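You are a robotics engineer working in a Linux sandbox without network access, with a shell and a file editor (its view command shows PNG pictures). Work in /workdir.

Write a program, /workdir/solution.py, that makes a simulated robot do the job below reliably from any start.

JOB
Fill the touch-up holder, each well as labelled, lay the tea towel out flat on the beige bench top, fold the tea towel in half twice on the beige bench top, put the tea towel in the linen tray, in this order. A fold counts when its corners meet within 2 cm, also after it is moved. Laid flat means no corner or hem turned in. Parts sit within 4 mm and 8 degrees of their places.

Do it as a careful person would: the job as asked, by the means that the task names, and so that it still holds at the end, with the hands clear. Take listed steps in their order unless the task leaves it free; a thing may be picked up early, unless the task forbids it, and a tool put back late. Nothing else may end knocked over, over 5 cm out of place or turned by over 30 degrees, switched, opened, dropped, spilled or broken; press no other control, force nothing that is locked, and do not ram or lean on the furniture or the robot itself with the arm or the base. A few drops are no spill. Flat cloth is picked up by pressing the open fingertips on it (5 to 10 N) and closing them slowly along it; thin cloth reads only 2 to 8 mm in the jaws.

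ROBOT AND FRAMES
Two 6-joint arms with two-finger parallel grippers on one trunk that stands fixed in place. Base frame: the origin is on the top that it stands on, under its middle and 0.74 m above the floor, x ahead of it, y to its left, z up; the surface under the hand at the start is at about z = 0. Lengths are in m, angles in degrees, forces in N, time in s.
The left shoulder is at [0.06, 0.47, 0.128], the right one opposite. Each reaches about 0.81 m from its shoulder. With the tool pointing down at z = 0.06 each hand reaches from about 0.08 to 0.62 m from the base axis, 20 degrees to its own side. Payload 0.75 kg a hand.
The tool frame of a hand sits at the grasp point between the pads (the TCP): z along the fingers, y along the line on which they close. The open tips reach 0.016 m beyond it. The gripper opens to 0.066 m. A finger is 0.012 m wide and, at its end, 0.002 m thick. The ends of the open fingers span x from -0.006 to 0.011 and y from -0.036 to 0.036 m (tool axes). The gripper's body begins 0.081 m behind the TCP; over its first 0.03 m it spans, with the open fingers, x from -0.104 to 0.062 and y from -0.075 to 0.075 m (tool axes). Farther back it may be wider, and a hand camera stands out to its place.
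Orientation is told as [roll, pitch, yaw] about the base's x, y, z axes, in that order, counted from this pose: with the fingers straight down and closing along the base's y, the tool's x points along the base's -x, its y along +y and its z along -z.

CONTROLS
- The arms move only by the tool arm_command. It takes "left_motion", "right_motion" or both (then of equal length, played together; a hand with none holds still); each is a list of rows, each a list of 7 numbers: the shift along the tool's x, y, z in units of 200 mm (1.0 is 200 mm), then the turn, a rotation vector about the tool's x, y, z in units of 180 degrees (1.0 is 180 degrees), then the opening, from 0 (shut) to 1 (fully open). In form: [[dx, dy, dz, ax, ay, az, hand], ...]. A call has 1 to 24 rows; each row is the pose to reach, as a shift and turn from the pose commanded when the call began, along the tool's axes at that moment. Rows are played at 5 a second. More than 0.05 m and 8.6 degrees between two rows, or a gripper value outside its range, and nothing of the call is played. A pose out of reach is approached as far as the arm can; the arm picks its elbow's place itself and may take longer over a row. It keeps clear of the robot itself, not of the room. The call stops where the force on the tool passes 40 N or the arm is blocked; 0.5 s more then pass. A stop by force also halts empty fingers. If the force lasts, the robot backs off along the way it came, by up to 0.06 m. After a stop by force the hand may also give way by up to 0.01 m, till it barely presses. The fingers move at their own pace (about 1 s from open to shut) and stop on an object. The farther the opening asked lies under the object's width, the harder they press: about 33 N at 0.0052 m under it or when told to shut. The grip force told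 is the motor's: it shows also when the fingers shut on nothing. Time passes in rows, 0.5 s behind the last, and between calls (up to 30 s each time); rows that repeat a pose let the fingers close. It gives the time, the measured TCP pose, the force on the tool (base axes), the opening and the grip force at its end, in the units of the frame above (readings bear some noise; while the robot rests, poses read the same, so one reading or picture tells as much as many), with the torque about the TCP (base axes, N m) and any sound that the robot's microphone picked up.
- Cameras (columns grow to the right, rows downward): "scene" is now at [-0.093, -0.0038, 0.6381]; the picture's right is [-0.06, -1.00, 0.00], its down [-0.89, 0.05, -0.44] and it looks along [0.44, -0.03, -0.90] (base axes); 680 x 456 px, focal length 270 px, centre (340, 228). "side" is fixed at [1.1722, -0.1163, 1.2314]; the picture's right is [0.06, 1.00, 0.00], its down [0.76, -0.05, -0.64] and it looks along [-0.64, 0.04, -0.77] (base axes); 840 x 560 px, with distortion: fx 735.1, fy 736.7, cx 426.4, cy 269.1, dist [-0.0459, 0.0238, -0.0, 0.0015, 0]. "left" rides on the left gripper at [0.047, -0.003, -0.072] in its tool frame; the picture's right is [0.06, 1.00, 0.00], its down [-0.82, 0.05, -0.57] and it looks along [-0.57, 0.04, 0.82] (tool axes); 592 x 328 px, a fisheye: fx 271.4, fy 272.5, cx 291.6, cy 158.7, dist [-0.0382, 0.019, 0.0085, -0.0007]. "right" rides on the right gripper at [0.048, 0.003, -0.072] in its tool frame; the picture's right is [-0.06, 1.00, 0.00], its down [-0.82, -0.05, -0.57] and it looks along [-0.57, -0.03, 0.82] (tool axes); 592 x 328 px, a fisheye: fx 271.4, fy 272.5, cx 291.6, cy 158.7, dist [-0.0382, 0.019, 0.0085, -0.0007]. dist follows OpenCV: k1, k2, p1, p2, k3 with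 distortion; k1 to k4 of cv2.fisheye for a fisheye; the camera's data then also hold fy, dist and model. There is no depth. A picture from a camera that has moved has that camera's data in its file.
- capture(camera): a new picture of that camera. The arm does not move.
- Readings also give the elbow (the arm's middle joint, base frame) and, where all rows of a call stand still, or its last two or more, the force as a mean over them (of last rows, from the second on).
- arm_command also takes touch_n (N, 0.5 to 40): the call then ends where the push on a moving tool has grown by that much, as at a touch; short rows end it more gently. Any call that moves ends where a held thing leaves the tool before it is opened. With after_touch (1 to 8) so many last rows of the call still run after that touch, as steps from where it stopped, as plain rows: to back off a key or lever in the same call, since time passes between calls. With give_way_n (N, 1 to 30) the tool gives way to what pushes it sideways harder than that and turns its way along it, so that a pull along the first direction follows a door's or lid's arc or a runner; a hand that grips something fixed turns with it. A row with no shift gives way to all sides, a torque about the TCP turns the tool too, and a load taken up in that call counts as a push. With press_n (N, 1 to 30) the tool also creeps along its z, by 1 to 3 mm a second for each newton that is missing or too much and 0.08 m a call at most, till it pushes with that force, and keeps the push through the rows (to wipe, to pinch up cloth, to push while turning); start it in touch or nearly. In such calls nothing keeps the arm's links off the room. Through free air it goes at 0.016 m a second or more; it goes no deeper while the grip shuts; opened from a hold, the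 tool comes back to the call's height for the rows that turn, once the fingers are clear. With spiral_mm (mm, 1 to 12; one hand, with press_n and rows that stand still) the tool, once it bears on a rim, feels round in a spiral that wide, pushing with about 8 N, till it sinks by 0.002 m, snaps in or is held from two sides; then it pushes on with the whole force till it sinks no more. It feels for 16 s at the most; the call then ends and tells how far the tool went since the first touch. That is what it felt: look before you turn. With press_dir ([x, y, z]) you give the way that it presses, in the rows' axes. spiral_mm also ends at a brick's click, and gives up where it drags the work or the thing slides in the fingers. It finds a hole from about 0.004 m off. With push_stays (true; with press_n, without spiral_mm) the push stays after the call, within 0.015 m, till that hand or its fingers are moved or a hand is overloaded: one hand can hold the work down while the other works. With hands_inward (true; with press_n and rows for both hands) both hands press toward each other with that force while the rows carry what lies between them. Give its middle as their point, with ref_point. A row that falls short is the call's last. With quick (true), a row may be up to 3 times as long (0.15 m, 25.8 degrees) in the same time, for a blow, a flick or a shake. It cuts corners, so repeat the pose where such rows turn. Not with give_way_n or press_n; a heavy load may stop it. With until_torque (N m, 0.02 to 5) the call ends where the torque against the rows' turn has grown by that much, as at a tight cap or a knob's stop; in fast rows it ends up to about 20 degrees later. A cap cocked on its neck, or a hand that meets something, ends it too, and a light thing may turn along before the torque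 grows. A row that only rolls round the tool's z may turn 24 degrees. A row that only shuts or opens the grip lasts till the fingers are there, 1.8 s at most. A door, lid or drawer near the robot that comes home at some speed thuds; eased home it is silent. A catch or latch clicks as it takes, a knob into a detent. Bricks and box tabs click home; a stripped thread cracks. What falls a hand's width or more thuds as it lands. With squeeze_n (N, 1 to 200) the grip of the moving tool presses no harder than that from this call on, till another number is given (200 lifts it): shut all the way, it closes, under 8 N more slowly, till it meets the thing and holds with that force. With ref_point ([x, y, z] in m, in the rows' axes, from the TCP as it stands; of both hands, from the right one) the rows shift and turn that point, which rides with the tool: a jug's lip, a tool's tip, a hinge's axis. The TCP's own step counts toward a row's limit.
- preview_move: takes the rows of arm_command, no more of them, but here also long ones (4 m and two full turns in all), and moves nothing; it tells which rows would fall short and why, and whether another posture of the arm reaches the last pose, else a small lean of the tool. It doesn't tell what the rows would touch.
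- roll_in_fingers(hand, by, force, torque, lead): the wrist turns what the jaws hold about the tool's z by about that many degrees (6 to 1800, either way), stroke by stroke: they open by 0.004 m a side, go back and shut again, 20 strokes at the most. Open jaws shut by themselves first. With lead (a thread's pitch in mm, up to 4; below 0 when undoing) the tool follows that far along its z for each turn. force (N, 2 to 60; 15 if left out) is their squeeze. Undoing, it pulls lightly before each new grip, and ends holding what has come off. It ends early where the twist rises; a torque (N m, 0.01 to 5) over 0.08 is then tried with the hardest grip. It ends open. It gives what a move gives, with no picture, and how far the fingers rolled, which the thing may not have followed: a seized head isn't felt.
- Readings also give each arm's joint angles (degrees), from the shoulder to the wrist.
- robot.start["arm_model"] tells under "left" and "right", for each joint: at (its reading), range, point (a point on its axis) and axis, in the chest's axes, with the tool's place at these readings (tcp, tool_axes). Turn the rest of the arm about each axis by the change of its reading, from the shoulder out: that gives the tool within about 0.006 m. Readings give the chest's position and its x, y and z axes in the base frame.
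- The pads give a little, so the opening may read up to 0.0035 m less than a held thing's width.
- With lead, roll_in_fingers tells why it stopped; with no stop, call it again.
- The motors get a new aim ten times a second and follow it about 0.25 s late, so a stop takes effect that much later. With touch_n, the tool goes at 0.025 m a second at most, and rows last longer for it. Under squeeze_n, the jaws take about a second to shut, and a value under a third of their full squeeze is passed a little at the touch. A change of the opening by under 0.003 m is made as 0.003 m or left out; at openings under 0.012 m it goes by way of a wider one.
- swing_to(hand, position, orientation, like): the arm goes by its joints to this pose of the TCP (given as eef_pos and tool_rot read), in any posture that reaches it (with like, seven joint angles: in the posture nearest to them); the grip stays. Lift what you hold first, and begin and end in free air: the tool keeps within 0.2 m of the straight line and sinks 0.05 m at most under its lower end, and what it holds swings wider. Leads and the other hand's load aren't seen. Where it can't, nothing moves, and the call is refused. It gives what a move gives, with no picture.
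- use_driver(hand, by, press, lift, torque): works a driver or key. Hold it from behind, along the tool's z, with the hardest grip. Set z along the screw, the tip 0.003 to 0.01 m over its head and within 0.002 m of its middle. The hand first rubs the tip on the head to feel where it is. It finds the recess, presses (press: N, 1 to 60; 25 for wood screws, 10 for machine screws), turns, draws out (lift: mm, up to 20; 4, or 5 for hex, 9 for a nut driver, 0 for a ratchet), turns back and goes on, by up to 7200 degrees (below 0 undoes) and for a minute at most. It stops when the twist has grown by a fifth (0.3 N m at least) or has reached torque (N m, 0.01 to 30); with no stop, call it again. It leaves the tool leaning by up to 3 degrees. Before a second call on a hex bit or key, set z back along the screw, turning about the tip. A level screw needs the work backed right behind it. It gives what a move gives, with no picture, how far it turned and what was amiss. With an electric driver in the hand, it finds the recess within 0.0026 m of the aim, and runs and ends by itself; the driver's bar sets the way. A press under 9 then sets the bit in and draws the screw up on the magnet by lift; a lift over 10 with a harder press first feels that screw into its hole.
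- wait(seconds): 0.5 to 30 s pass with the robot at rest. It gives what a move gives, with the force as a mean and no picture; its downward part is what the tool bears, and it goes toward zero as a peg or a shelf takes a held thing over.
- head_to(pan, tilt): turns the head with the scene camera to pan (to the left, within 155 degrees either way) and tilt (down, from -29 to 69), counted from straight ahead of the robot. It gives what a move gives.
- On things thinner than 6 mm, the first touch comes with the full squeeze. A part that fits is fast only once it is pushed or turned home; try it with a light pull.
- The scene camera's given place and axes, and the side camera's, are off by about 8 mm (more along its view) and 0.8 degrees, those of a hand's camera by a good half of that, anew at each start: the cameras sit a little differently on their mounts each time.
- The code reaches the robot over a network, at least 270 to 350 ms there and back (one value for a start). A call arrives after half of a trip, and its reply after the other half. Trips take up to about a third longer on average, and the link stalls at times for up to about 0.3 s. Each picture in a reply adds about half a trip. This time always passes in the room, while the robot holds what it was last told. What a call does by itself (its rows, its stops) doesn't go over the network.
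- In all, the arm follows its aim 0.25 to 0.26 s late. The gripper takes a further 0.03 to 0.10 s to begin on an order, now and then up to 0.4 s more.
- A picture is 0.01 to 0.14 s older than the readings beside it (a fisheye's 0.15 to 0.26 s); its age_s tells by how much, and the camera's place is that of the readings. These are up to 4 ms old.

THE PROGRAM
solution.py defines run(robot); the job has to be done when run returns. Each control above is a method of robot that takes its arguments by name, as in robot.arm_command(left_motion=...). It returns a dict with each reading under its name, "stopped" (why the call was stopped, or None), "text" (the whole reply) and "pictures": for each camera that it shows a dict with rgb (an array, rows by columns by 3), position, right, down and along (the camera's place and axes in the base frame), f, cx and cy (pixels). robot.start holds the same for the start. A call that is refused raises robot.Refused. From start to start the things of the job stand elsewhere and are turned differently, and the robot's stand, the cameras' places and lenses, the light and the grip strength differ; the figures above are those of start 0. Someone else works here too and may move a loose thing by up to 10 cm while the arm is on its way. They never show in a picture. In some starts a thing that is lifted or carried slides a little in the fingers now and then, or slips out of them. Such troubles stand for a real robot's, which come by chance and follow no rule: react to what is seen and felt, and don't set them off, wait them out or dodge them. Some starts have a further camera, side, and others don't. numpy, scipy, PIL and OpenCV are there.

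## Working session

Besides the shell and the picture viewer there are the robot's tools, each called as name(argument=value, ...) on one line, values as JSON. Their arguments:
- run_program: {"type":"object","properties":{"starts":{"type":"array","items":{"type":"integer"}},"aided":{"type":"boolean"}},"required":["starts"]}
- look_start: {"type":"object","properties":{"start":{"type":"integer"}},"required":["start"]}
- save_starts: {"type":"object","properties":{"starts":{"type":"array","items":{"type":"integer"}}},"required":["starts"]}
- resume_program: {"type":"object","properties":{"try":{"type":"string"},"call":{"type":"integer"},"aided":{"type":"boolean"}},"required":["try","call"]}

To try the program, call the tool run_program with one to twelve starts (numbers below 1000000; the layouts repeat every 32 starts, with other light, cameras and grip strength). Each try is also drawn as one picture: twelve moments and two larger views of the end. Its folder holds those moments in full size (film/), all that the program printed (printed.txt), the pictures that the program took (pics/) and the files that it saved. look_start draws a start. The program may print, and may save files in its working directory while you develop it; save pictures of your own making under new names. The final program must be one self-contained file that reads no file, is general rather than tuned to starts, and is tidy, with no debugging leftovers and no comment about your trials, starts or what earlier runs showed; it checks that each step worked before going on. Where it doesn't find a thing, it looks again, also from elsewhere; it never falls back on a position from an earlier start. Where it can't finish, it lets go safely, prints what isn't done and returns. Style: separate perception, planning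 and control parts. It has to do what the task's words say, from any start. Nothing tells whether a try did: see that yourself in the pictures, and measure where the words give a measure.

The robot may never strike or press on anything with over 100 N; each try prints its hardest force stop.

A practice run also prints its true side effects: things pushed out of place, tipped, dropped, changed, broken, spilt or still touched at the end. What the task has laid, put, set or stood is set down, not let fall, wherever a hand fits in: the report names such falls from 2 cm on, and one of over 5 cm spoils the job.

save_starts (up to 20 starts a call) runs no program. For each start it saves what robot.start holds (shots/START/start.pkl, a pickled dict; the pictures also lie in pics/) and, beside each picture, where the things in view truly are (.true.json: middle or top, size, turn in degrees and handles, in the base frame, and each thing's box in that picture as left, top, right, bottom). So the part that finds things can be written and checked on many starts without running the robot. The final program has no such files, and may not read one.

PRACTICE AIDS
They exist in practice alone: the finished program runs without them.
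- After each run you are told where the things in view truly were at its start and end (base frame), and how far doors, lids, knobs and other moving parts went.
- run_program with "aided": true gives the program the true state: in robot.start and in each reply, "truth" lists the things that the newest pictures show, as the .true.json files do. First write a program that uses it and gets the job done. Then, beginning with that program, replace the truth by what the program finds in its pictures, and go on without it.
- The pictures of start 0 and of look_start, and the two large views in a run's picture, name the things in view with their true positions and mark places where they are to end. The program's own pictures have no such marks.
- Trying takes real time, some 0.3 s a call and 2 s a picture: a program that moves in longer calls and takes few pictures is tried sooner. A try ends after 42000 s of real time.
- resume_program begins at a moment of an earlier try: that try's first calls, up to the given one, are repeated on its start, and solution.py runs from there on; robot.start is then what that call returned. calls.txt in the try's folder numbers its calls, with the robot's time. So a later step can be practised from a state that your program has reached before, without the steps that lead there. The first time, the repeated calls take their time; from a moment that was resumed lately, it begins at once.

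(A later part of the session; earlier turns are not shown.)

run_program(starts=[32,33,34,36,37,38,39,40,41,43,52,54], aided=true)

```text
start 32: the program ran to its end; ended at 1007 s after 524 calls; force stops 0; side effects: none; picture: runs/084_start32/film.png
truly, at the start (base frame, m): cleaner bottle middle [0.035, 0.133, 0.053], turned -175.0 degrees; swab tube middle [0.122, 0.154, 0.043], turned -133.0 degrees; cavity paint pot middle [0.221, 0.215, 0.03], turned 92.0 degrees; primer pot middle [0.304, 0.379, 0.03], turned -76.0 degrees; thinner bottle middle [0.389, 0.181, 0.04], turned 47.0 degrees; polish jar middle [0.181, 0.385, 0.028], turned 116.0 degrees; grease pot middle [0.268, 0.461, 0.028], turned -78.0 degrees; brush tube middle [0.024, 0.278, 0.043], turned 170.0 degrees; sanding paste pot middle [0.326, 0.313, 0.028], turned -26.0 degrees; tea towel middle [0.434, -0.061, 0.021], its own corners [[0.446, -0.108, 0.002], [0.314, -0.132, 0.01], [0.495, 0.01, 0.03], [0.559, -0.116, 0.001]], 22% lying open; beige bench top top [0.26, -0.02, 0.0], turned 90.0 degrees; tray top [0.41, -0.415, 0.004], turned 90.0 degrees; touch-up holder middle [0.475, 0.32, 0.016], turned 90.0 degrees
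truly, at the end (base frame, m): cleaner bottle middle [0.409, 0.26, 0.059], turned -151.0 degrees; swab tube middle [0.407, 0.319, 0.049], turned -78.0 degrees; cavity paint pot middle [0.408, 0.381, 0.036], turned 135.0 degrees; primer pot middle [0.469, 0.26, 0.036], turned -82.0 degrees; thinner bottle middle [0.47, 0.319, 0.046], turned 38.0 degrees; polish jar middle [0.469, 0.38, 0.034], turned 139.0 degrees; grease pot middle [0.532, 0.259, 0.034], turned -99.0 degrees; brush tube middle [0.529, 0.32, 0.049], turned -106.0 degrees; sanding paste pot middle [0.532, 0.38, 0.034], turned -6.0 degrees; tea towel middle [0.293, -0.034, 0.001], its own corners [[0.143, -0.226, 0.013], [0.429, -0.254, 0.001], [0.448, 0.177, 0.001], [0.194, 0.139, 0.019]], 98% lying open; beige bench top top [0.26, -0.02, 0.0], turned 90.0 degrees; tray top [0.41, -0.415, 0.004], turned 90.0 degrees; linen tray middle [0.41, -0.415, 0.015], turned 90.0 degrees; touch-up holder middle [0.475, 0.32, 0.016], turned 90.0 degrees
Stopped, as cap. Not done: laying the towel flat and folding it, folding the towel again, putting the towel in the tray.

start 33: the program ran to its end; ended at 1097 s after 572 calls; force stops 0; side effects: none; picture: runs/084_start33/film.png
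truly, at the start (base frame, m): cleaner bottle middle [0.158, 0.025, 0.053], turned -20.0 degrees; swab tube middle [0.302, 0.436, 0.043], turned -116.0 degrees; cavity paint pot middle [0.189, 0.243, 0.03], turned -140.0 degrees; primer pot middle [0.376, 0.397, 0.03], turned -157.0 degrees; thinner bottle middle [0.1, 0.2, 0.04], turned -73.0 degrees; polish jar middle [0.222, 0.158, 0.028], turned 37.0 degrees; grease pot middle [0.351, 0.324, 0.028], turned 8.0 degrees; brush tube middle [0.161, 0.152, 0.043], turned -79.0 degrees; sanding paste pot middle [0.178, 0.322, 0.028], turned -154.0 degrees; tea towel middle [0.381, -0.07, 0.023], its own corners [[0.383, -0.117, 0.001], [0.267, -0.142, 0.011], [0.434, -0.037, 0.022], [0.501, -0.119, 0.001]], 22% lying open; beige bench top top [0.26, -0.07, 0.0], turned 90.0 degrees; tray top [0.41, -0.465, 0.004], turned 90.0 degrees; touch-up holder middle [0.475, 0.27, 0.016], turned 90.0 degrees
truly, at the end (base frame, m): cleaner bottle middle [0.408, 0.21, 0.059], turned 11.0 degrees; swab tube middle [0.409, 0.269, 0.049], turned -137.0 degrees; cavity paint pot middle [0.409, 0.329, 0.036], turned -101.0 degrees; primer pot middle [0.47, 0.21, 0.036], turned -156.0 degrees; thinner bottle middle [0.471, 0.269, 0.046], turned -37.0 degrees; polish jar middle [0.47, 0.33, 0.034], turned 51.0 degrees; grease pot middle [0.531, 0.209, 0.034], turned 6.0 degrees; brush tube middle [0.53, 0.271, 0.049], turned -30.0 degrees; sanding paste pot middle [0.531, 0.331, 0.034], turned -119.0 degrees; tea towel middle [0.28, -0.086, 0.001], its own corners [[0.127, 0.114, 0.017], [0.412, 0.133, 0.001], [0.431, -0.292, 0.001], [0.187, -0.256, 0.012]], 97% lying open; beige bench top top [0.26, -0.07, 0.0], turned 90.0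 degrees; tray top [0.41, -0.465, 0.004], turned 90.0 degrees; linen tray middle [0.41, -0.465, 0.015], turned 90.0 degrees; steel parts dish middle [0.12, 0.76, 0.191], turned 90.0 degrees; touch-up holder middle [0.475, 0.27, 0.016], turned 90.0 degrees
Stopped, as cap. Not done: laying the towel flat and folding it, folding the towel again, putting the towel in the tray.

start 34: the program ran to its end; ended at 1043 s after 549 calls; force stops 0; side effects: none; picture: runs/084_start34/film.png
truly, at the start (base frame, m): cleaner bottle middle [0.193, 0.06, 0.053], turned -90.0 degrees; swab tube middle [0.182, 0.135, 0.043], turned -122.0 degrees; cavity paint pot middle [0.179, 0.342, 0.03], turned 178.0 degrees; primer pot middle [0.212, 0.27, 0.03], turned -30.0 degrees; thinner bottle middle [0.328, 0.12, 0.04], turned 62.0 degrees; polish jar middle [0.098, 0.262, 0.028], turned -127.0 degrees; grease pot middle [0.365, 0.402, 0.028], turned -123.0 degrees; brush tube middle [0.093, 0.329, 0.043], turned 162.0 degrees; sanding paste pot middle [0.027, 0.192, 0.028], turned 155.0 degrees; tea towel middle [0.38, -0.105, 0.023], its own corners [[0.368, -0.131, 0.001], [0.259, -0.165, 0.023], [0.376, -0.051, 0.001], [0.447, -0.143, 0.018]], 22% lying open; beige bench top top [0.26, -0.07, 0.0], turned 90.0 degrees; tray top [0.41, -0.465, 0.004], turned 90.0 degrees; touch-up holder middle [0.475, 0.27, 0.016], turned 90.0 degrees
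truly, at the end (base frame, m): cleaner bottle middle [0.408, 0.211, 0.059], turned -63.0 degrees; swab tube middle [0.408, 0.27, 0.049], turned -81.0 degrees; cavity paint pot middle [0.408, 0.331, 0.036], turned -155.0 degrees; primer pot middle [0.469, 0.211, 0.036], turned -9.0 degrees; thinner bottle middle [0.469, 0.27, 0.046], turned 70.0 degrees; polish jar middle [0.469, 0.329, 0.034], turned -64.0 degrees; grease pot middle [0.53, 0.21, 0.034], turned -140.0 degrees; brush tube middle [0.531, 0.27, 0.049], turned -142.0 degrees; sanding paste pot middle [0.531, 0.33, 0.034], turned -122.0 degrees; tea towel middle [0.291, -0.076, 0.002], its own corners [[0.444, -0.29, 0.001], [0.172, -0.265, 0.023], [0.164, 0.087, 0.029], [0.42, 0.143, 0.001]], 97% lying open; beige bench top top [0.26, -0.07, 0.0], turned 90.0 degrees; tray top [0.41, -0.465, 0.004], turned 90.0 degrees; linen tray middle [0.41, -0.465, 0.015], turned 90.0 degrees; touch-up holder middle [0.475, 0.27, 0.016], turned 90.0 degrees; steel parts dish middle [0.12, 0.76, 0.191], turned 90.0 degrees
Stopped, as cap. Not done: laying the towel flat and folding it, folding the towel again, putting the towel in the tray.

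start 36: the program ran to its end; ended at 1017 s after 554 calls; force stops 0; side effects: none; picture: runs/084_start36/film.png
truly, at the start (base frame, m): cleaner bottle middle [0.008, 0.17, 0.053], turned 158.0 degrees; swab tube middle [0.282, 0.316, 0.043], turned -105.0 degrees; cavity paint pot middle [0.232, 0.186, 0.03], turned 63.0 degrees; primer pot middle [0.127, 0.177, 0.03], turned 26.0 degrees; thinner bottle middle [0.001, 0.243, 0.04], turned -125.0 degrees; polish jar middle [0.157, 0.246, 0.028], turned -24.0 degrees; grease pot middle [0.183, 0.332, 0.028], turned 124.0 degrees; brush tube middle [0.287, 0.401, 0.043], turned -156.0 degrees; sanding paste pot middle [0.252, 0.121, 0.028], turned 142.0 degrees; tea towel middle [0.357, -0.031, 0.021], its own corners [[0.348, -0.075, 0.001], [0.274, -0.137, 0.011], [0.374, 0.029, 0.001], [0.479, -0.057, 0.004]], 25% lying open; beige bench top top [0.21, -0.02, 0.0], turned 90.0 degrees; tray top [0.36, -0.415, 0.004], turned 90.0 degrees; touch-up holder middle [0.425, 0.32, 0.016], turned 90.0 degrees
truly, at the end (base frame, m): cleaner bottle middle [0.359, 0.259, 0.059], turned -146.0 degrees; swab tube middle [0.359, 0.32, 0.049], turned -97.0 degrees; cavity paint pot middle [0.358, 0.38, 0.036], turned 106.0 degrees; primer pot middle [0.42, 0.26, 0.036], turned 72.0 degrees; thinner bottle middle [0.419, 0.32, 0.046], turned -72.0 degrees; polish jar middle [0.419, 0.381, 0.034], turned 49.0 degrees; grease pot middle [0.48, 0.26, 0.034], turned 147.0 degrees; brush tube middle [0.479, 0.32, 0.049], turned -159.0 degrees; sanding paste pot middle [0.479, 0.379, 0.034], turned -169.0 degrees; tea towel middle [0.284, -0.028, 0.001], its own corners [[0.434, -0.239, 0.001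], [0.19, -0.196, 0.018], [0.159, 0.131, 0.022], [0.415, 0.189, 0.002]], 96% lying open; beige bench top top [0.21, -0.02, 0.0], turned 90.0 degrees; tray top [0.36, -0.415, 0.004], turned 90.0 degrees; linen tray middle [0.36, -0.415, 0.015], turned 90.0 degrees; touch-up holder middle [0.425, 0.32, 0.016], turned 90.0 degrees; steel parts dish middle [0.07, 0.81, 0.191], turned 90.0 degrees
Stopped, as cap. Not done: laying the towel flat and folding it, folding the towel again, putting the towel in the tray.

start 37: the program ran to its end; ended at 1074 s after 571 calls; force stops 0; side effects: none; picture: runs/084_start37/film.png
truly, at the start (base frame, m): cleaner bottle middle [0.265, 0.239, 0.053], turned -168.0 degrees; swab tube middle [0.37, 0.133, 0.043], turned -118.0 degrees; cavity paint pot middle [0.185, 0.39, 0.03], turned -130.0 degrees; primer pot middle [0.161, 0.203, 0.03], turned 80.0 degrees; thinner bottle middle [0.29, 0.44, 0.04], turned 102.0 degrees; polish jar middle [0.396, 0.464, 0.028], turned 33.0 degrees; grease pot middle [0.107, 0.23, 0.028], turned 76.0 degrees; brush tube middle [0.179, -0.008, 0.043], turned 44.0 degrees; sanding paste pot middle [0.322, 0.331, 0.028], turned -79.0 degrees; tea towel middle [0.433, -0.066, 0.023], its own corners [[0.423, -0.116, 0.001], [0.322, -0.143, 0.014], [0.436, -0.033, 0.001], [0.556, -0.102, 0.005]], 24% lying open; beige bench top top [0.26, -0.07, 0.0], turned 90.0 degrees; tray top [0.41, -0.465, 0.004], turned 90.0 degrees; touch-up holder middle [0.475, 0.27, 0.016], turned 90.0 degrees
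truly, at the end (base frame, m): cleaner bottle middle [0.41, 0.21, 0.059], turned -167.0 degrees; swab tube middle [0.408, 0.269, 0.049], turned -101.0 degrees; cavity paint pot middle [0.41, 0.329, 0.036], turned -103.0 degrees; primer pot middle [0.47, 0.209, 0.036], turned 116.0 degrees; thinner bottle middle [0.469, 0.269, 0.046], turned 63.0 degrees; polish jar middle [0.47, 0.331, 0.034], turned 15.0 degrees; grease pot middle [0.53, 0.211, 0.034], turned 116.0 degrees; brush tube middle [0.532, 0.27, 0.049], turned 97.0 degrees; sanding paste pot middle [0.531, 0.331, 0.034], turned -68.0 degrees; tea towel middle [0.262, -0.087, 0.004], its own corners [[0.356, 0.124, 0.001], [0.196, 0.044, 0.002], [0.189, -0.318, 0.014], [0.424, -0.271, 0.002]], 76% lying open; beige bench top top [0.26, -0.07, 0.0], turned 90.0 degrees; tray top [0.41, -0.465, 0.004], turned 90.0 degrees; linen tray middle [0.41, -0.465, 0.015], turned 90.0 degrees; steel parts dish middle [0.12, 0.76, 0.191], turned 90.0 degrees; touch-up holder middle [0.475, 0.27, 0.016], turned 90.0 degrees
Stopped, as cap. Not done: laying the towel flat and folding it, folding the towel again, putting the towel in the tray.

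start 38: the program ran to its end; ended at 1061 s after 582 calls; force stops 0; side effects: none; picture: runs/084_start38/film.png
truly, at the start (base frame, m): cleaner bottle middle [0.166, 0.2, 0.053], turned 84.0 degrees; swab tube middle [0.026, 0.322, 0.043], turned -158.0 degrees; cavity paint pot middle [0.213, 0.382, 0.03], turned 27.0 degrees; primer pot middle [0.274, 0.161, 0.03], turned 171.0 degrees; thinner bottle middle [0.231, 0.074, 0.04], turned -110.0 degrees; polish jar middle [0.317, 0.379, 0.028], turned 93.0 degrees; grease pot middle [0.115, 0.053, 0.028], turned 139.0 degrees; brush tube middle [0.086, 0.175, 0.043], turned 164.0 degrees; sanding paste pot middle [0.102, -0.012, 0.028], turned -157.0 degrees; tea towel middle [0.348, -0.09, 0.021], its own corners [[0.335, -0.162, 0.001], [0.218, -0.16, 0.018], [0.372, -0.019, 0.001], [0.457, -0.139, 0.005]], 25% lying open; beige bench top top [0.21, -0.12, 0.0], turned 90.0 degrees; tray top [0.36, -0.515, 0.004], turned 90.0 degrees; touch-up holder middle [0.425, 0.22, 0.016], turned 90.0 degrees; linen tray middle [0.36, -0.515, 0.015], turned 90.0 degrees
truly, at the end (base frame, m): cleaner bottle middle [0.359, 0.161, 0.059], turned 107.0 degrees; swab tube middle [0.359, 0.221, 0.049], turned -96.0 degrees; cavity paint pot middle [0.36, 0.28, 0.036], turned 24.0 degrees; primer pot middle [0.419, 0.161, 0.036], turned -172.0 degrees; thinner bottle middle [0.419, 0.22, 0.046], turned -98.0 degrees; polish jar middle [0.42, 0.279, 0.034], turned 84.0 degrees; grease pot middle [0.48, 0.161, 0.034], turned -175.0 degrees; brush tube middle [0.48, 0.22, 0.049], turned -152.0 degrees; sanding paste pot middle [0.482, 0.28, 0.034], turned -137.0 degrees; tea towel middle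 [0.271, -0.106, 0.003], its own corners [[0.395, -0.335, 0.004], [0.112, -0.287, 0.01], [0.201, 0.049, 0.025], [0.418, 0.098, 0.001]], 92% lying open; beige bench top top [0.21, -0.12, 0.0], turned 90.0 degrees; tray top [0.36, -0.515, 0.004], turned 90.0 degrees; linen tray middle [0.36, -0.515, 0.015], turned 90.0 degrees; steel parts dish middle [0.07, 0.71, 0.191], turned 90.0 degrees; touch-up holder middle [0.425, 0.22, 0.016], turned 90.0 degrees
Stopped, as cap. Not done: laying the towel flat and folding it, folding the towel again, putting the towel in the tray.

start 39: the program ran to its end; ended at 1217 s after 663 calls; force stops 0; side effects: none; picture: runs/084_start39/film.png
truly, at the start (base frame, m): cleaner bottle middle [0.293, 0.388, 0.053], turned -68.0 degrees; swab tube middle [0.101, 0.235, 0.043], turned 93.0 degrees; cavity paint pot middle [0.083, 0.155, 0.03], turned -70.0 degrees; primer pot middle [0.203, 0.013, 0.03], turned -70.0 degrees; thinner bottle middle [0.215, 0.396, 0.04], turned -59.0 degrees; polish jar middle [0.25, 0.205, 0.028], turned 74.0 degrees; grease pot middle [0.235, 0.129, 0.028], turned 59.0 degrees; brush tube middle [0.244, 0.271, 0.043], turned 21.0 degrees; sanding paste pot middle [0.325, 0.039, 0.028], turned -9.0 degrees; tea towel middle [0.472, -0.05, 0.021], its own corners [[0.459, -0.111, 0.001], [0.347, -0.127, 0.012], [0.517, 0.038, 0.001], [0.585, -0.092, 0.008]], 26% lying open; beige bench top top [0.26, -0.07, 0.0], turned 90.0 degrees; tray top [0.41, -0.465, 0.004], turned 90.0 degrees; touch-up holder middle [0.475, 0.27, 0.016], turned 90.0 degrees; linen tray middle [0.41, -0.465, 0.015], turned 90.0 degrees
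truly, at the end (base frame, m): cleaner bottle middle [0.408, 0.211, 0.059], turned -99.0 degrees; swab tube middle [0.408, 0.27, 0.049], turned 140.0 degrees; cavity paint pot middle [0.411, 0.329, 0.036], turned -9.0 degrees; primer pot middle [0.47, 0.21, 0.036], turned -23.0 degrees; thinner bottle middle [0.469, 0.27, 0.046], turned -79.0 degrees; polish jar middle [0.471, 0.329, 0.034], turned 106.0 degrees; grease pot middle [0.532, 0.21, 0.034], turned 94.0 degrees; brush tube middle [0.532, 0.269, 0.049], turned 45.0 degrees; sanding paste pot middle [0.531, 0.329, 0.034], turned 33.0 degrees; tea towel middle [0.399, -0.463, 0.008], its own corners [[0.501, -0.394, 0.011], [0.504, -0.397, 0.011], [0.499, -0.394, 0.006], [0.494, -0.391, 0.005]], 27% lying open; beige bench top top [0.26, -0.07, 0.0], turned 90.0 degrees; tray top [0.41, -0.465, 0.004], turned 90.0 degrees; linen tray middle [0.41, -0.465, 0.015], turned 90.0 degrees; steel parts dish middle [0.12, 0.76, 0.191], turned 90.0 degrees; touch-up holder middle [0.475, 0.27, 0.016], turned 90.0 degrees
Done: the holder is filled, and the towel lies folded twice in the tray.

start 40: the program ran to its end; ended at 1127 s after 593 calls; force stops 0; side effects: none; picture: runs/084_start40/film.png
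truly, at the start (base frame, m): cleaner bottle middle [0.243, 0.323, 0.053], turned -36.0 degrees; swab tube middle [0.128, 0.139, 0.043], turned 99.0 degrees; cavity paint pot middle [0.117, 0.065, 0.03], turned 96.0 degrees; primer pot middle [0.285, 0.392, 0.03], turned -152.0 degrees; thinner bottle middle [0.264, 0.249, 0.04], turned -107.0 degrees; polish jar middle [0.044, 0.3, 0.028], turned -55.0 degrees; grease pot middle [0.206, 0.132, 0.028], turned 176.0 degrees; brush tube middle [0.19, 0.264, 0.043], turned -178.0 degrees; sanding paste pot middle [0.122, 0.195, 0.028], turned 120.0 degrees; tea towel middle [0.323, -0.058, 0.024], its own corners [[0.309, -0.084, 0.001], [0.191, -0.098, 0.014], [0.359, 0.021, 0.001], [0.413, -0.126, 0.001]], 21% lying open; beige bench top top [0.21, -0.12, 0.0], turned 90.0 degrees; tray top [0.36, -0.515, 0.004], turned 90.0 degrees; touch-up holder middle [0.425, 0.22, 0.016], turned 90.0 degrees
truly, at the end (base frame, m): cleaner bottle middle [0.358, 0.161, 0.059], turned -43.0 degrees; swab tube middle [0.358, 0.22, 0.049], turned 137.0 degrees; cavity paint pot middle [0.36, 0.279, 0.036], turned 145.0 degrees; primer pot middle [0.419, 0.161, 0.036], turned 157.0 degrees; thinner bottle middle [0.419, 0.221, 0.046], turned -114.0 degrees; polish jar middle [0.42, 0.281, 0.034], turned 11.0 degrees; grease pot middle [0.48, 0.16, 0.034], turned -163.0 degrees; brush tube middle [0.48, 0.22, 0.049], turned -131.0 degrees; sanding paste pot middle [0.48, 0.28, 0.034], turned 173.0 degrees; tea towel middle [0.264, -0.143, 0.009], its own corners [[0.186, 0.111, 0.009], [0.377, -0.093, 0.007], [0.163, -0.357, 0.016], [0.398, -0.259, 0.014]], 43% lying open; beige bench top top [0.21, -0.12, 0.0], turned 90.0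 degrees; tray top [0.36, -0.515, 0.004], turned 90.0 degrees; linen tray middle [0.36, -0.515, 0.015], turned 90.0 degrees; steel parts dish middle [0.07, 0.71, 0.191], turned 90.0 degrees; touch-up holder middle [0.425, 0.22, 0.016], turned 90.0 degrees
Stopped, as cap. Not done: laying the towel flat and folding it, folding the towel again, putting the towel in the tray.

start 41: the program ran to its end; ended at 1032 s after 529 calls; force stops 0; side effects: none; picture: runs/084_start41/film.png
truly, at the start (base frame, m): cleaner bottle middle [0.091, 0.073, 0.053], turned 141.0 degrees; swab tube middle [0.074, 0.334, 0.043], turned 128.0 degrees; cavity paint pot middle [0.425, 0.112, 0.03], turned -153.0 degrees; primer pot middle [0.296, -0.014, 0.03], turned -115.0 degrees; thinner bottle middle [0.224, 0.413, 0.04], turned 46.0 degrees; polish jar middle [0.047, 0.162, 0.028], turned 143.0 degrees; grease pot middle [0.152, 0.224, 0.028], turned 68.0 degrees; brush tube middle [0.258, 0.205, 0.043], turned 160.0 degrees; sanding paste pot middle [0.225, 0.356, 0.028], turned 80.0 degrees; tea towel middle [0.454, -0.046, 0.021], its own corners [[0.408, -0.074, 0.001], [0.323, -0.093, 0.008], [0.502, 0.012, 0.001], [0.548, -0.118, 0.001]], 24% lying open; beige bench top top [0.26, -0.07, 0.0], turned 90.0 degrees; tray top [0.41, -0.465, 0.004], turned 90.0 degrees; touch-up holder middle [0.475, 0.27, 0.016], turned 90.0 degrees
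truly, at the end (base frame, m): cleaner bottle middle [0.408, 0.211, 0.059], turned -170.0 degrees; swab tube middle [0.408, 0.27, 0.049], turned -179.0 degrees; cavity paint pot middle [0.408, 0.33, 0.036], turned -130.0 degrees; primer pot middle [0.47, 0.21, 0.036], turned -34.0 degrees; thinner bottle middle [0.469, 0.271, 0.046], turned 9.0 degrees; polish jar middle [0.469, 0.331, 0.034], turned -143.0 degrees; grease pot middle [0.53, 0.211, 0.034], turned 117.0 degrees; brush tube middle [0.529, 0.27, 0.049], turned -170.0 degrees; sanding paste pot middle [0.532, 0.33, 0.034], turned 107.0 degrees; tea towel middle [0.283, -0.069, 0.001], its own corners [[0.132, -0.28, 0.008], [0.423, -0.284, 0.004], [0.429, 0.142, 0.001], [0.19, 0.099, 0.011]], 100% lying open; beige bench top top [0.26, -0.07, 0.0], turned 90.0 degrees; tray top [0.41, -0.465, 0.004], turned 90.0 degrees; linen tray middle [0.41, -0.465, 0.015], turned 90.0 degrees; steel parts dish middle [0.12, 0.76, 0.191], turned 90.0 degrees; touch-up holder middle [0.475, 0.27, 0.016], turned 90.0 degrees
Stopped, as cap. Not done: laying the towel flat and folding it, folding the towel again, putting the towel in the tray.

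start 43: the program ran to its end; ended at 1060 s after 586 calls; force stops 0; side effects: none; picture: runs/084_start43/film.png
truly, at the start (base frame, m): cleaner bottle middle [0.226, 0.046, 0.053], turned -74.0 degrees; swab tube middle [0.318, 0.048, 0.043], turned -103.0 degrees; cavity paint pot middle [0.371, 0.443, 0.03], turned 55.0 degrees; primer pot middle [0.212, 0.264, 0.03], turned 75.0 degrees; thinner bottle middle [0.102, 0.218, 0.04], turned 26.0 degrees; polish jar middle [0.222, 0.116, 0.028], turned -90.0 degrees; grease pot middle [0.267, 0.311, 0.028], turned 8.0 degrees; brush tube middle [0.328, 0.34, 0.043], turned 47.0 degrees; sanding paste pot middle [0.053, 0.324, 0.028], turned -57.0 degrees; tea towel middle [0.39, -0.061, 0.024], its own corners [[0.363, -0.093, 0.001], [0.305, -0.163, 0.017], [0.39, 0.015, 0.001], [0.512, -0.039, 0.002]], 22% lying open; beige bench top top [0.26, -0.07, 0.0], turned 90.0 degrees; tray top [0.41, -0.465, 0.004], turned 90.0 degrees; touch-up holder middle [0.475, 0.27, 0.016], turned 90.0 degrees
truly, at the end (base frame, m): cleaner bottle middle [0.408, 0.21, 0.059], turned -53.0 degrees; swab tube middle [0.408, 0.271, 0.049], turned -74.0 degrees; cavity paint pot middle [0.408, 0.33, 0.036], turned 37.0 degrees; primer pot middle [0.471, 0.209, 0.036], turned 96.0 degrees; thinner bottle middle [0.47, 0.27, 0.046], turned 60.0 degrees; polish jar middle [0.471, 0.329, 0.034], turned -43.0 degrees; grease pot middle [0.53, 0.21, 0.034], turned -3.0 degrees; brush tube middle [0.531, 0.269, 0.049], turned 50.0 degrees; sanding paste pot middle [0.532, 0.329, 0.034], turned 18.0 degrees; tea towel middle [0.278, -0.081, 0.001], its own corners [[0.126, -0.293, 0.001], [0.421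, -0.294, 0.001], [0.427, 0.13, 0.001], [0.199, 0.088, 0.006]], 98% lying open; beige bench top top [0.26, -0.07, 0.0], turned 90.0 degrees; tray top [0.41, -0.465, 0.004], turned 90.0 degrees; linen tray middle [0.41, -0.465, 0.015], turned 90.0 degrees; touch-up holder middle [0.475, 0.27, 0.016], turned 90.0 degrees
Stopped, as cap. Not done: laying the towel flat and folding it, folding the towel again, putting the towel in the tray.

start 52: the program ran to its end; ended at 1017 s after 548 calls; force stops 0; side effects: none; picture: runs/084_start52/film.png
truly, at the start (base frame, m): cleaner bottle middle [0.229, 0.176, 0.053], turned 149.0 degrees; swab tube middle [0.251, 0.392, 0.043], turned 112.0 degrees; cavity paint pot middle [0.315, 0.199, 0.03], turned 28.0 degrees; primer pot middle [0.125, 0.118, 0.03], turned -12.0 degrees; thinner bottle middle [0.325, 0.019, 0.04], turned 84.0 degrees; polish jar middle [0.235, 0.291, 0.028], turned -87.0 degrees; grease pot middle [0.252, 0.096, 0.028], turned -82.0 degrees; brush tube middle [0.162, 0.262, 0.043], turned -3.0 degrees; sanding paste pot middle [0.224, -0.067, 0.028], turned -47.0 degrees; tea towel middle [0.412, -0.126, 0.024], its own corners [[0.411, -0.148, 0.001], [0.327, -0.228, 0.012], [0.433, -0.075, 0.001], [0.529, -0.139, 0.001]], 22% lying open; beige bench top top [0.26, -0.12, 0.0], turned 90.0 degrees; tray top [0.41, -0.515, 0.004], turned 90.0 degrees; touch-up holder middle [0.475, 0.22, 0.016], turned 90.0 degrees; linen tray middle [0.41, -0.515, 0.015], turned 90.0 degrees
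truly, at the end (base frame, m): cleaner bottle middle [0.408, 0.161, 0.059], turned 157.0 degrees; swab tube middle [0.408, 0.221, 0.049], turned 99.0 degrees; cavity paint pot middle [0.41, 0.28, 0.036], turned 37.0 degrees; primer pot middle [0.47, 0.161, 0.036], turned 30.0 degrees; thinner bottle middle [0.471, 0.219, 0.046], turned 93.0 degrees; polish jar middle [0.47, 0.279, 0.034], turned -76.0 degrees; grease pot middle [0.531, 0.16, 0.034], turned -84.0 degrees; brush tube middle [0.53, 0.219, 0.049], turned 31.0 degrees; sanding paste pot middle [0.533, 0.279, 0.034], turned 3.0 degrees; tea towel middle [0.291, -0.119, 0.002], its own corners [[0.438, 0.088, 0.001], [0.2, 0.029, 0.006], [0.229, -0.312, 0.003], [0.414, -0.337, 0.001]], 90% lying open; beige bench top top [0.26, -0.12, 0.0], turned 90.0 degrees; tray top [0.41, -0.515, 0.004], turned 90.0 degrees; linen tray middle [0.41, -0.515, 0.015], turned 90.0 degrees; steel parts dish middle [0.12, 0.71, 0.191], turned 90.0 degrees; touch-up holder middle [0.475, 0.22, 0.016], turned 90.0 degrees; cross-head screwdriver middle [0.04, 0.852, 0.184], turned -175.0 degrees
Stopped, as cap. Not done: laying the towel flat and folding it, folding the towel again, putting the towel in the tray.

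start 54: the program ran to its end; ended at 1076 s after 588 calls; force stops 0; side effects: none; picture: runs/084_start54/film.png
truly, at the start (base frame, m): cleaner bottle middle [0.315, 0.308, 0.053], turned 142.0 degrees; swab tube middle [0.332, 0.387, 0.043], turned 175.0 degrees; cavity paint pot middle [0.183, 0.333, 0.03], turned 35.0 degrees; primer pot middle [0.173, 0.235, 0.03], turned -60.0 degrees; thinner bottle middle [0.266, 0.44, 0.04], turned 174.0 degrees; polish jar middle [0.232, 0.149, 0.028], turned 36.0 degrees; grease pot middle [0.355, 0.454, 0.028], turned 56.0 degrees; brush tube middle [0.051, 0.164, 0.043], turned -69.0 degrees; sanding paste pot middle [0.304, 0.091, 0.028], turned 62.0 degrees; tea towel middle [0.339, -0.054, 0.026], its own corners [[0.329, -0.081, 0.001], [0.229, -0.118, 0.013], [0.335, 0.022, 0.001], [0.467, -0.094, 0.006]], 19% lying open; beige bench top top [0.26, -0.07, 0.0], turned 90.0 degrees; tray top [0.41, -0.465, 0.004], turned 90.0 degrees; touch-up holder middle [0.475, 0.27, 0.016], turned 90.0 degrees
truly, at the end (base frame, m): cleaner bottle middle [0.409, 0.211, 0.059], turned 127.0 degrees; swab tube middle [0.409, 0.271, 0.049], turned -169.0 degrees; cavity paint pot middle [0.409, 0.33, 0.036], turned 59.0 degrees; primer pot middle [0.47, 0.21, 0.036], turned -28.0 degrees; thinner bottle middle [0.47, 0.269, 0.046], turned 125.0 degrees; polish jar middle [0.472, 0.33, 0.034], turned 77.0 degrees; grease pot middle [0.532, 0.208, 0.034], turned -11.0 degrees; brush tube middle [0.531, 0.269, 0.049], turned -3.0 degrees; sanding paste pot middle [0.533, 0.329, 0.034], turned 98.0 degrees; tea towel middle [0.287, -0.081, 0.001], its own corners [[0.439, -0.29, 0.002],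 [0.193, -0.266, 0.014], [0.133, 0.123, 0.001], [0.422, 0.137, 0.007]], 99% lying open; beige bench top top [0.26, -0.07, 0.0], turned 90.0 degrees; tray top [0.41, -0.465, 0.004], turned 90.0 degrees; linen tray middle [0.41, -0.465, 0.015], turned 90.0 degrees; steel parts dish middle [0.12, 0.76, 0.191], turned 90.0 degrees; touch-up holder middle [0.476, 0.27, 0.016], turned 90.0 degrees
Stopped, as cap. Not done: laying the towel flat and folding it, folding the towel again, putting the towel in the tray.
```

```bash
cd /workdir && python3 dev/tl.py '084*'
```

```text
084_start32 F@363 
   [226 363] f0 open 0.22: H Er2.6 miss miss miss !the hanging towel's corner could not be ta 
   [294 506] f0 open 0.15: H Er8.5 C.398 C.439 laid 
   [352 636] f0 open 0.5: H1 Tl3.3 Tr2.2 laid 
   [396 736] f0 open 0.85: H1,-1,-1 Tl3.0 Tr2.2 laid 
   [436 818] f0 open 0.79: H1 Tl3.0 Tr1.9 laid 
   [478 907] f0 open 0.95: [32 36 9 18 ][ 83 153 129 97 ] H1,-1 Tl2.2 Tr2.2 laid
084_start33 F@386 
   [235 386] f0 open 0.22: H Er15.0 C.331 C.429 !the towel slipped out of the fingers 
   [294 504] f0 open 0.34: H Er2.5 miss miss miss !the hanging towel's corner could not be ta 
   [370 655] f0 open 0.17: H Er10.0 C.326 C.427 laid 
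   [436 786] f0 open 0.45: H1 Tl2.7 Tr2.5 laid 
   [477 879] f0 open 0.85: [13 54 2 65 ][103 140 104 99 ] H1,-1 Tl2.0 Tr2.2 laid 
   [524 988] f0 open 0.97: [20 8 6 62 ][160 113 101 114 ] H1,-1 Tl2.5 Tr2.7 laid
084_start34 F@364 
   [227 364] f0 open 0.22: H Er2.6 C.343 miss C.467 laid 
   [304 512] f0 open 0.58: H1 Tl4.2 Tr2.1 laid 
   [345 599] f0 open 0.88: [20 9 7 90 ][ 95 109 104 104 ] H1,-1 Tl2.3 Tr2.1 laid 
   [390 694] f0 open 0.82: H1,-1,-1 Tl2.3 Tr2.1 laid 
   [429 774] f0 open 0.91: H1,-1,-1 Tl2.3 Tr2.9 laid 
   [468 858] f0 open 0.94: [59 35 10 30 ][ 81 158 103 104 ] H1,-1 Tl2.6 Tr2.6 laid 
   [511 957] f0 open 0.98: H1,-1 Tl2.3 Tr2.9 laid
084_start36 !the polish jar is not where it was {'name' F@389 
   [241 389] f0 open 0.25: H Er4.0 miss miss C.365 miss miss C.448 laid 
   [374 622] f0 open 0.57: H1 Tl2.2 Tr2.5 laid 
   [419 716] f0 open 0.82: [ 13 43 3 103 ][110 103 102 97 ] H1,-1 Tl2.5 Tr2.5 laid 
   [463 819] f0 open 0.86: [11 44 4 62 ][ 98 134 97 91 ] H1,-1 Tl2.5 Tr2.5 laid 
   [511 922] f0 open 0.99: [24 10 8 49 ][161 113 114 94 ] H1,-1 Tl2.2 Tr2.8 laid
084_start37 !the cavity paint pot is not where it was { F@407 
   [246 407] f0 open 0.24: H Er7.5 miss miss C.395 C.414 C.454 laid 
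   [370 648] f0 open 0.59: H1 Tl2.9 Tr4.5 !the towel slipped out of the fingers 
   [405 730] f0 open 0.17: H Er1.9 C.306 miss C.419 C.354 C.412 !the towel slipped out of the fingers 
   [527 976] f0 open 0.58: H1 Tl2.2 Tr2.7 laid
084_start38 !the primer pot is not where it was {'name' F@378 
   [237 378] f0 open 0.25: H Er1.5 C.328 miss miss miss !the hanging towel's corner could not be ta 
   [322 540] f0 open 0.2: H Er8.0 C.229 C.400 miss miss C.440 laid 
   [432 753] f0 open 0.58: H1 Tl2.3 Tr2.3 !the towel slipped out of the fingers 
   [470 826] f0 open 0.19: H Er1.5 miss miss C.460 laid 
   [540 965] f0 open 0.57: H1 Tl3.0 Tr2.7 laid
084_start39 F@406 
   [248 406] f0 open 0.26: H Er7.2 miss miss miss !the hanging towel's corner could not be ta 
   [322 542] f0 open 0.13: H Er6.4 C.335 C.416 C.410 laid 
   [402 721] f0 open 0.52: H1,1 Tl2.4 Tr2.4 laid 
   [445 809] f0 open 0.99: [24 6 8 15 ][101 114 111 110 ] SHUT [0.0024, 0.0024] 
   [503 907] f1 open 0.52: 
   [522 947] f1 open 0.5: strip 01 2 32 3 03 423 12 420 02 420 13 423 SHUT [0.0024, 0.0032] !the fold's line was not pinched evenly and 
   [561 1017] f1 open 0.49: 
   [574 1048] f1 open 0.49: strip 01 2 32 4 03 413 12 411 02 410 13 414 SHUT [0.0064, 0.004] 
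   [630 1146] f2 open 0.26: packet 01 1 32 8 03 10 12 6 02 7 13 9 
   [659 1207] f2 open 0.27: packet 01 4 32 6 03 10 12 8 02 5 13 13 DONE@1216
084_start40 F@372 
   [225 372] f0 open 0.21: H Er6.6 miss miss C.353 C.422 miss miss miss !the hanging towel's corner could not be ta 
   [375 672] f0 open 0.18: H Er1.5 C.280 miss miss C.417 miss miss miss !the hanging towel's corner could not be ta 
   [519 972] f0 open 0.23: H Er3.3 miss C.199 C.459 laid
084_start41 F@369 
   [230 369] f0 open 0.24: H Er3.6 miss C.314 C.446 laid 
   [305 542] f0 open 0.55: H1 Tl4.0 Tr2.6 laid 
   [351 641] f0 open 0.83: H1,-1 Tl2.0 Tr2.8 laid 
   [389 726] f0 open 0.98: [21 45 13 4 ][104 164 109 98 ] H1,-1 Tl2.4 Tr2.4 laid 
   [435 824] f0 open 1.0: [11 9 13 55 ][162 116 113 101 ] H1,-1 Tl2.6 Tr2.6 laid 
   [484 930] f0 open 0.98: [39 42 11 10 ][105 164 112 106 ] H1,-1 Tl2.0 Tr3.4 laid
084_start43 F@357 
   [230 357] f0 open 0.22: H Er7.2 miss C.361 C.422 C.389 miss C.448 !the towel slipped out of the fingers 
   [365 592] f0 open 0.31: H El13.6 miss miss C.454 laid 
   [445 742] f0 open 0.56: H1,1 Tl2.5 Tr2.3 laid 
   [495 856] f0 open 0.81: H1,-1,-1 Tl3.1 Tr2.1 laid 
   [538 953] f0 open 0.93: [52 1 12 29 ][135 103 124 90 ] H1,-1 Tl2.7 Tr2.4 laid
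084_start52 F@399 
   [245 399] f0 open 0.22: H Er6.6 miss miss miss !the hanging towel's corner could not be ta 
   [321 540] f0 open 0.17: H Er3.1 !the hanging towel does not show 
   [342 594] f0 open 0.12: H Er5.2 C.291 C.421 C.432 laid 
   [422 747] f0 open 0.52: H1,1 Tl2.7 Tr2.4 laid 
   [464 836] f0 open 0.98: [25 14 6 36 ][107 105 96 110 ] H1,-1 Tl2.2 Tr2.9 laid 
   [508 930] f0 open 0.96: H1,-1,-1 Tl2.5 Tr3.6 laid
084_start54 !the sanding paste pot is not where it was  F@375 
   [240 375] f0 open 0.19: H Er3.7 C.336 miss miss C.428 laid 
   [342 555] f0 open 0.58: H1 Tl3.4 Tr2.2 laid 
   [382 635] f0 open 0.83: H1,-1,-1 Tl2.5 Tr2.8 laid 
   [430 730] f0 open 0.97: [49 36 6 21 ][123 152 110 104 ] H1,-1 Tl2.2 Tr2.5 laid 
   [472 818] f0 open 0.99: H1,-1,-1 Tl2.8 Tr2.2 laid 
   [510 901] f0 open 0.88: [ 9 39 9 43 ][102 95 96 105 ] H1,-1 Tl2.2 Tr2.5 laid 
   [553 995] f0 open 1.0: H1,-1 Tl2.5 Tr2.8 laid
```

```bash
cd /workdir && cat dev/mh.py dev/ms2.py; ls runs/084_start41 | head -120 | tr '\n' ' '
```

```text
import sys,glob,cv2,numpy as np
sys.path.insert(0,'/workdir/dev')
from util import montage
# usage: mh.py run,run cols cellwidth y0,y1,x0,x1 filters
W=int(sys.argv[3]); ims=[]; y0,y1,x0,x1=map(int,sys.argv[4].split(',')); fl=sys.argv[5:]
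for run in sys.argv[1].split(','):
  for d in sorted(glob.glob('/workdir/runs/'+run+'*')):
    for f in sorted(glob.glob(d+'/v*.jpg')):
        n=f.split('/')[-1]
        if fl and not any(n[6:].startswith(k) for k in fl): continue
        im=cv2.imread(f)
        if 'side' in n: im=np.clip(im[y0:y1,x0:x1]*1.2,0,255).astype(np.uint8)
        s=W/im.shape[1]; im=cv2.resize(im,None,fx=s,fy=s,interpolation=cv2.INTER_AREA if s<1 else cv2.INTER_CUBIC)
        cv2.putText(im,d.split('start')[-1]+' '+n[1:-4],(3,14),0,0.4,(0,255,255),1); ims.append(im)
print(len(ims)); montage(ims,int(sys.argv[2]),bgr=True)
import cv2,glob,numpy as np,sys,pickle
from util import montage, mkview
import sol
from sol import *
ims=[]
for spec in sys.argv[3:]:
    s,cs=spec.split(':')
    for c in cs.split(','):
        f=glob.glob('/workdir/runs/%s_start%s/v%04d_survey*'%(sys.argv[1],s,int(c)))[0]
        d=pickle.load(open(glob.glob('/workdir/runs/%s_start%s/d%04d_survey*'%(sys.argv[1],s,int(c)))[0],'rb'))
        im=cv2.imread(f)[...,::-1].copy()
        H,W=im.shape[:2]
        im=cv2.resize(im,None,fx=1.16,fy=1.16,interpolation=cv2.INTER_CUBIC)
        for i,p in enumerate(d['truth']):
            r=(H-1-(p[0]-0)/0.002)*1.16; cc=(W-1-(p[1]+0.72)/0.002)*1.16
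            cv2.circle(im,(int(cc),int(r)),3,(255,0,255),1); cv2.putText(im,str(i),(int(cc)+4,int(r)),0,0.4,(255,0,255),1)
        im=im[70:350,145:495].copy(); cv2.putText(im,s+' '+c,(3,14),0,0.5,(255,255,0),1); ims.append(im)
montage(ims,int(sys.argv[2]))
calls.txt d0041_cal.pkl d0043_survey.pkl d0053_held.pkl d0055_held.pkl d0057_held.pkl d0074_held.pkl d0076_held.pkl d0078_held.pkl d0094_held.pkl d0096_held.pkl d0098_held.pkl d0114_held.pkl d0116_held.pkl d0118_held.pkl d0134_held.pkl d0136_held.pkl d0138_held.pkl d0155_held.pkl d0157_held.pkl d0159_held.pkl d0176_held.pkl d0178_held.pkl d0180_held.pkl d0196_held.pkl d0198_held.pkl d0200_held.pkl d0217_held.pkl d0219_held.pkl d0221_held.pkl d0230_survey.pkl d0242_drape.pkl d0244_drape.pkl d0246_drape.pkl d0259_drape.pkl d0261_drape.pkl d0263_drape.pkl d0279_drape.pkl d0281_drape.pkl d0305_survey.pkl d0351_survey.pkl d0389_survey.pkl d0435_survey.pkl d0484_survey.pkl film film.png log.txt pics printed.txt solution.py v0009_cal.jpg v0011_cal.jpg v0013_cal.jpg v0015_cal.jpg v0017_cal.jpg v0019_cal.jpg v0021_cal.jpg v0026_cal.jpg v0028_cal.jpg v0030_cal.jpg v0032_cal.jpg v0034_cal.jpg v0036_cal.jpg v0038_cal.jpg v0048_over.jpg v0055_holder.jpg v0057_holder.jpg v0069_over.jpg v0076_holder.jpg v0078_holder.jpg v0089_over.jpg v0096_holder.jpg v0098_holder.jpg v0109_over.jpg v0116_holder.jpg v0118_holder.jpg v0129_over.jpg v0136_holder.jpg v0138_holder.jpg v0150_over.jpg v0157_holder.jpg v0159_holder.jpg v0171_over.jpg v0178_holder.jpg v0180_holder.jpg v0191_over.jpg v0198_holder.jpg v0200_holder.jpg v0211_over.jpg v0219_holder.jpg v0221_holder.jpg v0230_survey.jpg v0232_tip_right.jpg v0242_drape.jpg v0244_drape.jpg v0246_drape.jpg v0247_hang_side.jpg v0259_drape.jpg v0261_drape.jpg v0263_drape.jpg v0264_hang_side.jpg v0271_caught_side.jpg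 v0273_spread_side.jpg v0279_drape.jpg v0281_drape.jpg v0282_hang_side.jpg v0289_caught_side.jpg v0291_spread_side.jpg v0293_out_side.jpg v0300_laid_side.jpg v0305_survey.jpg v0307_tip_left.jpg v0319_tip_right.jpg v0336_hem_side.jpg v0338_out_side.jpg v0345_laid_side.jpg v0351_survey.jpg v0362_tip_right.jpg v0375_hem_side.jpg v0377_out_side.jpg 
```

```bash
cd /workdir && grep -hE "LOWEST|CAUGHT|MISSED|catch miss" runs/084_start{32,39,40}/log.txt | cut -c1-200
```

```text
[242 400]   LOWEST [ 0.2663 -0.0385  0.3542] doubt 1 slant [-5. -1. 23.] true [1. 2. 4.] heights [0.571 0.64  0.406 0.358]
[247 407]    catch miss [2. 1. 2.]
[251 414]   MISSED
[259 428]   LOWEST [ 0.2702 -0.0446  0.3444] doubt 0 slant [-3.  4. 23.] true [ 2. -0.  3.] heights [0.556 0.645 0.423 0.347]
[264 436]    catch miss [11.  5.  4.]
[268 443]   MISSED
[276 457]   LOWEST [ 0.212  -0.0438  0.3221] doubt 0 slant [ -6. -19.  23.] true [2. 2. 2.] heights [0.512 0.652 0.44  0.324]
[281 464]    catch miss [-0.  1.  2.]
[285 485]   MISSED
[310 556]   LOWEST [ 0.2838 -0.1015  0.2485] doubt 2 slant [-4.  9. 23.] true [0. 1. 1.] heights [0.614 0.528 0.25  0.35 ]
[315 563]    catch miss [1. 2. 2.]
[318 566]   CAUGHT left 0.0015 span 0.398 corner in tool [18.  0.  2.] holder [ 59. 156. 416. 321.]
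[328 589]   LOWEST [0.2913 0.0663 0.2076] doubt 0 slant [ 13. -20.  23.] true [ -1. -12.  -2.] heights [0.206 0.308 0.66  0.437]
[333 597]    catch miss [-2. -1.  1.]
[336 600]   CAUGHT right 0.0019 span 0.439 corner in tool [ 19.   1. -18.] holder [461. 357.  24. 228.]
[264 442]   LOWEST [ 0.2981 -0.1128  0.3439] doubt 2 slant [-9.  8. 23.] true [ 9.  5. -7.] heights [0.602 0.65  0.428 0.337]
[269 449]    catch miss [2. 1. 2.]
[273 457]   MISSED
[285 476]   LOWEST [ 0.3069 -0.097   0.3136] doubt 16 slant [-6.  2. 23.] true [  4.  -2. -10.] heights [0.538 0.667 0.416 0.304]
[290 483]    catch miss [3. 2. 2.]
[294 490]   MISSED
[304 506]   LOWEST [ 0.293  -0.1073  0.2862] doubt 12 slant [ -4. -13.  23.] true [  6.   1. -11.] heights [0.523 0.686 0.402 0.275]
[309 513]    catch miss [5. 2. 2.]
[313 520]   MISSED
[338 587]   LOWEST [ 0.2532 -0.1044  0.3119] doubt 1 slant [ 8. 11. 23.] true [ 5. 12. -8.] heights [0.562 0.427 0.304 0.402]
[343 594]    catch miss [-0.  3. -0.]
[346 598]   CAUGHT left 0.0024 span 0.335 corner in tool [35.  3. 12.] holder [120. 248. 370. 272.]
[358 623]   LOWEST [0.3053 0.0694 0.2345] doubt 4 slant [ 3. 10. 23.] true [-3.  6. -2.] heights [0.232 0.328 0.643 0.485]
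[363 630]    catch miss [-3. -2.  2.]
[366 634]   CAUGHT right 0.0016 span 0.416 corner in tool [ 23.  -5. -35.] holder [444. 350.  27. 193.]
[378 660]   LOWEST [ 0.2979 -0.0818  0.2406] doubt 9 slant [ 1.  6. 23.] true [  6.   3. -11.] heights [0.709 0.497 0.23  0.315]
[383 668]    catch miss [-5.  0.  3.]
[386 684]   CAUGHT left 0.002 span 0.410 corner in tool [39.  0.  7.] holder [ 52. 198. 448. 366.]
[245 423]   LOWEST [ 0.2742 -0.0381  0.3049] doubt 1 slant [-11.   0.  23.] true [-0. -1.  0.] heights [0.531 0.646 0.387 0.305]
[250 431]    catch miss [7. 3. 4.]
[254 438]   MISSED
[266 458]   LOWEST [ 0.2494 -0.0451  0.3017] doubt 1 slant [-7. -9. 23.] true [-0.  3. -1.] heights [0.519 0.653 0.398 0.301]
[271 465]    catch miss [4. 2. 3.]
[275 472]   MISSED
[287 492]   LOWEST [ 0.2219 -0.0417  0.2956] doubt 15 slant [-0.  3. 23.] true [ 1. 10. -2.] heights [0.509 0.665 0.404 0.294]
[292 500]    catch miss [ 1. -1.  3.]
[295 503]   CAUGHT left 0.0011 span 0.353 corner in tool [ 18.  -4. -25.] holder [168.  22. 267. 375.]
[305 528]   LOWEST [0.1851 0.1425 0.2195] doubt 0 slant [ -1. -16.  23.] true [ 1. 11. -0.] heights [0.293 0.219 0.447 0.703]
[310 536]    catch miss [-3. -1.  1.]
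[313 552]   CAUGHT right 0.002 span 0.422 corner in tool [22. 11. 29.] holder [375. 449. 226.  43.]
[329 585]   LOWEST [ 0.2121 -0.0185  0.2444] doubt 1 slant [ -9. -11.  23.] true [-1.  2. -0.] heights [0.506 0.652 0.308 0.244]
[334 593]    catch miss [-0.  0.  2.]
[338 604]   MISSED
[350 623]   LOWEST [ 0.1968 -0.0205  0.2373] doubt 0 slant [ 0. -7. 23.] true [-4.  1. -0.] heights [0.493 0.652 0.307 0.237]
[355 630]    catch miss [-1. -0.  1.]
[359 637]   MISSED
[365 649]   LOWEST [ 0.3049 -0.0647  0.1823] doubt 1 slant [ -4. -10.  23.] true [-5.  3. -2.] heights [0.438 0.667 0.276 0.18 ]
[366 649]   MISSED
[391 712]   LOWEST [ 0.2376 -0.1241  0.3755] doubt 2 slant [  9. -17.  23.] true [ 3.  2. -0.] heights [0.615 0.607 0.401 0.375]
[396 720]    catch miss [-0.  2.  3.]
[399 724]   CAUGHT left 0.0018 span 0.280 corner in tool [ 24.   1. -19.] holder [ 99.  84. 248. 302.]
[409 747]   LOWEST [0.3002 0.0821 0.2002] doubt 0 slant [ 1. 13. 23.] true [-6. -6. -1.] heights [0.3   0.199 0.447 0.677]
[414 755]    catch miss [-1. -1.  1.]
[418 762]   MISSED
[426 776]   LOWEST [0.2986 0.0834 0.2089] doubt 0 slant [-2.  7. 23.] true [-4. -1. -1.] heights [0.319 0.208 0.446 0.677]
[431 783]    catch miss [ 1. -1.  2.]
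[435 794]   MISSED
[443 809]   LOWEST [0.3021 0.0929 0.225 ] doubt 1 slant [-5.  3. 23.] true [-1. -1. -2.] heights [0.336 0.223 0.456 0.671]
[448 816]    catch miss [-1. -1.  1.]
[451 833]   CAUGHT right 0.002 span 0.417 corner in tool [ 24.   1. -22.] holder [347. 441. 219.  42.]
[463 860]   LOWEST [ 0.231  -0.0477  0.2122] doubt 1 slant [-8. -2. 23.] true [-0.  2. -0.] heights [0.454 0.691 0.299 0.212]
[468 868]    catch miss [-0.  1.  1.]
[472 879]   MISSED
[480 893]   LOWEST [ 0.2131 -0.0352  0.222 ] doubt 1 slant [-11. -13.  23.] true [-0. -3.  0.] heights [0.465 0.683 0.312 0.222]
[485 900]    catch miss [-0.  1.  1.]
[489 912]   MISSED
[501 931]   LOWEST [ 0.2167 -0.0348  0.2276] doubt 2 slant [-7. -6. 23.] true [-2. -2.  2.] heights [0.478 0.669 0.325 0.23 ]
[506 939]    catch miss [-3.  1.  1.]
[510 950]   MISSED
[535 1011]   LOWEST [ 0.306  -0.0735  0.4758] doubt 0 slant [-17.   0.  23.] true [ 5. -0.  0.] heights [0.501 0.476 0.497 0.509]
[540 1018]    catch miss [6. 5. 3.]
[544 1030]   MISSED
[552 1045]   LOWEST [ 0.2776 -0.0772  0.453 ] doubt 5 slant [-8.  2. 23.] true [ 1.  1. -1.] heights [0.468 0.452 0.479 0.499]
[557 1052]    catch miss [0. 2. 1.]
[560 1056]   CAUGHT left 0.0013 span 0.199 corner in tool [-1. -2.  8.] holder [198. 223. 190. 175.]
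[570 1079]   LOWEST [0.2576 0.1062 0.1858] doubt 0 slant [  4. -20.  23.] true [-3. -4. -2.] heights [0.673 0.421 0.184 0.275]
[575 1087]    catch miss [-1. -1.  1.]
[578 1090]   CAUGHT right 0.0018 span 0.459 corner in tool [24.  1.  6.] holder [ 11. 252. 483. 392.]
```

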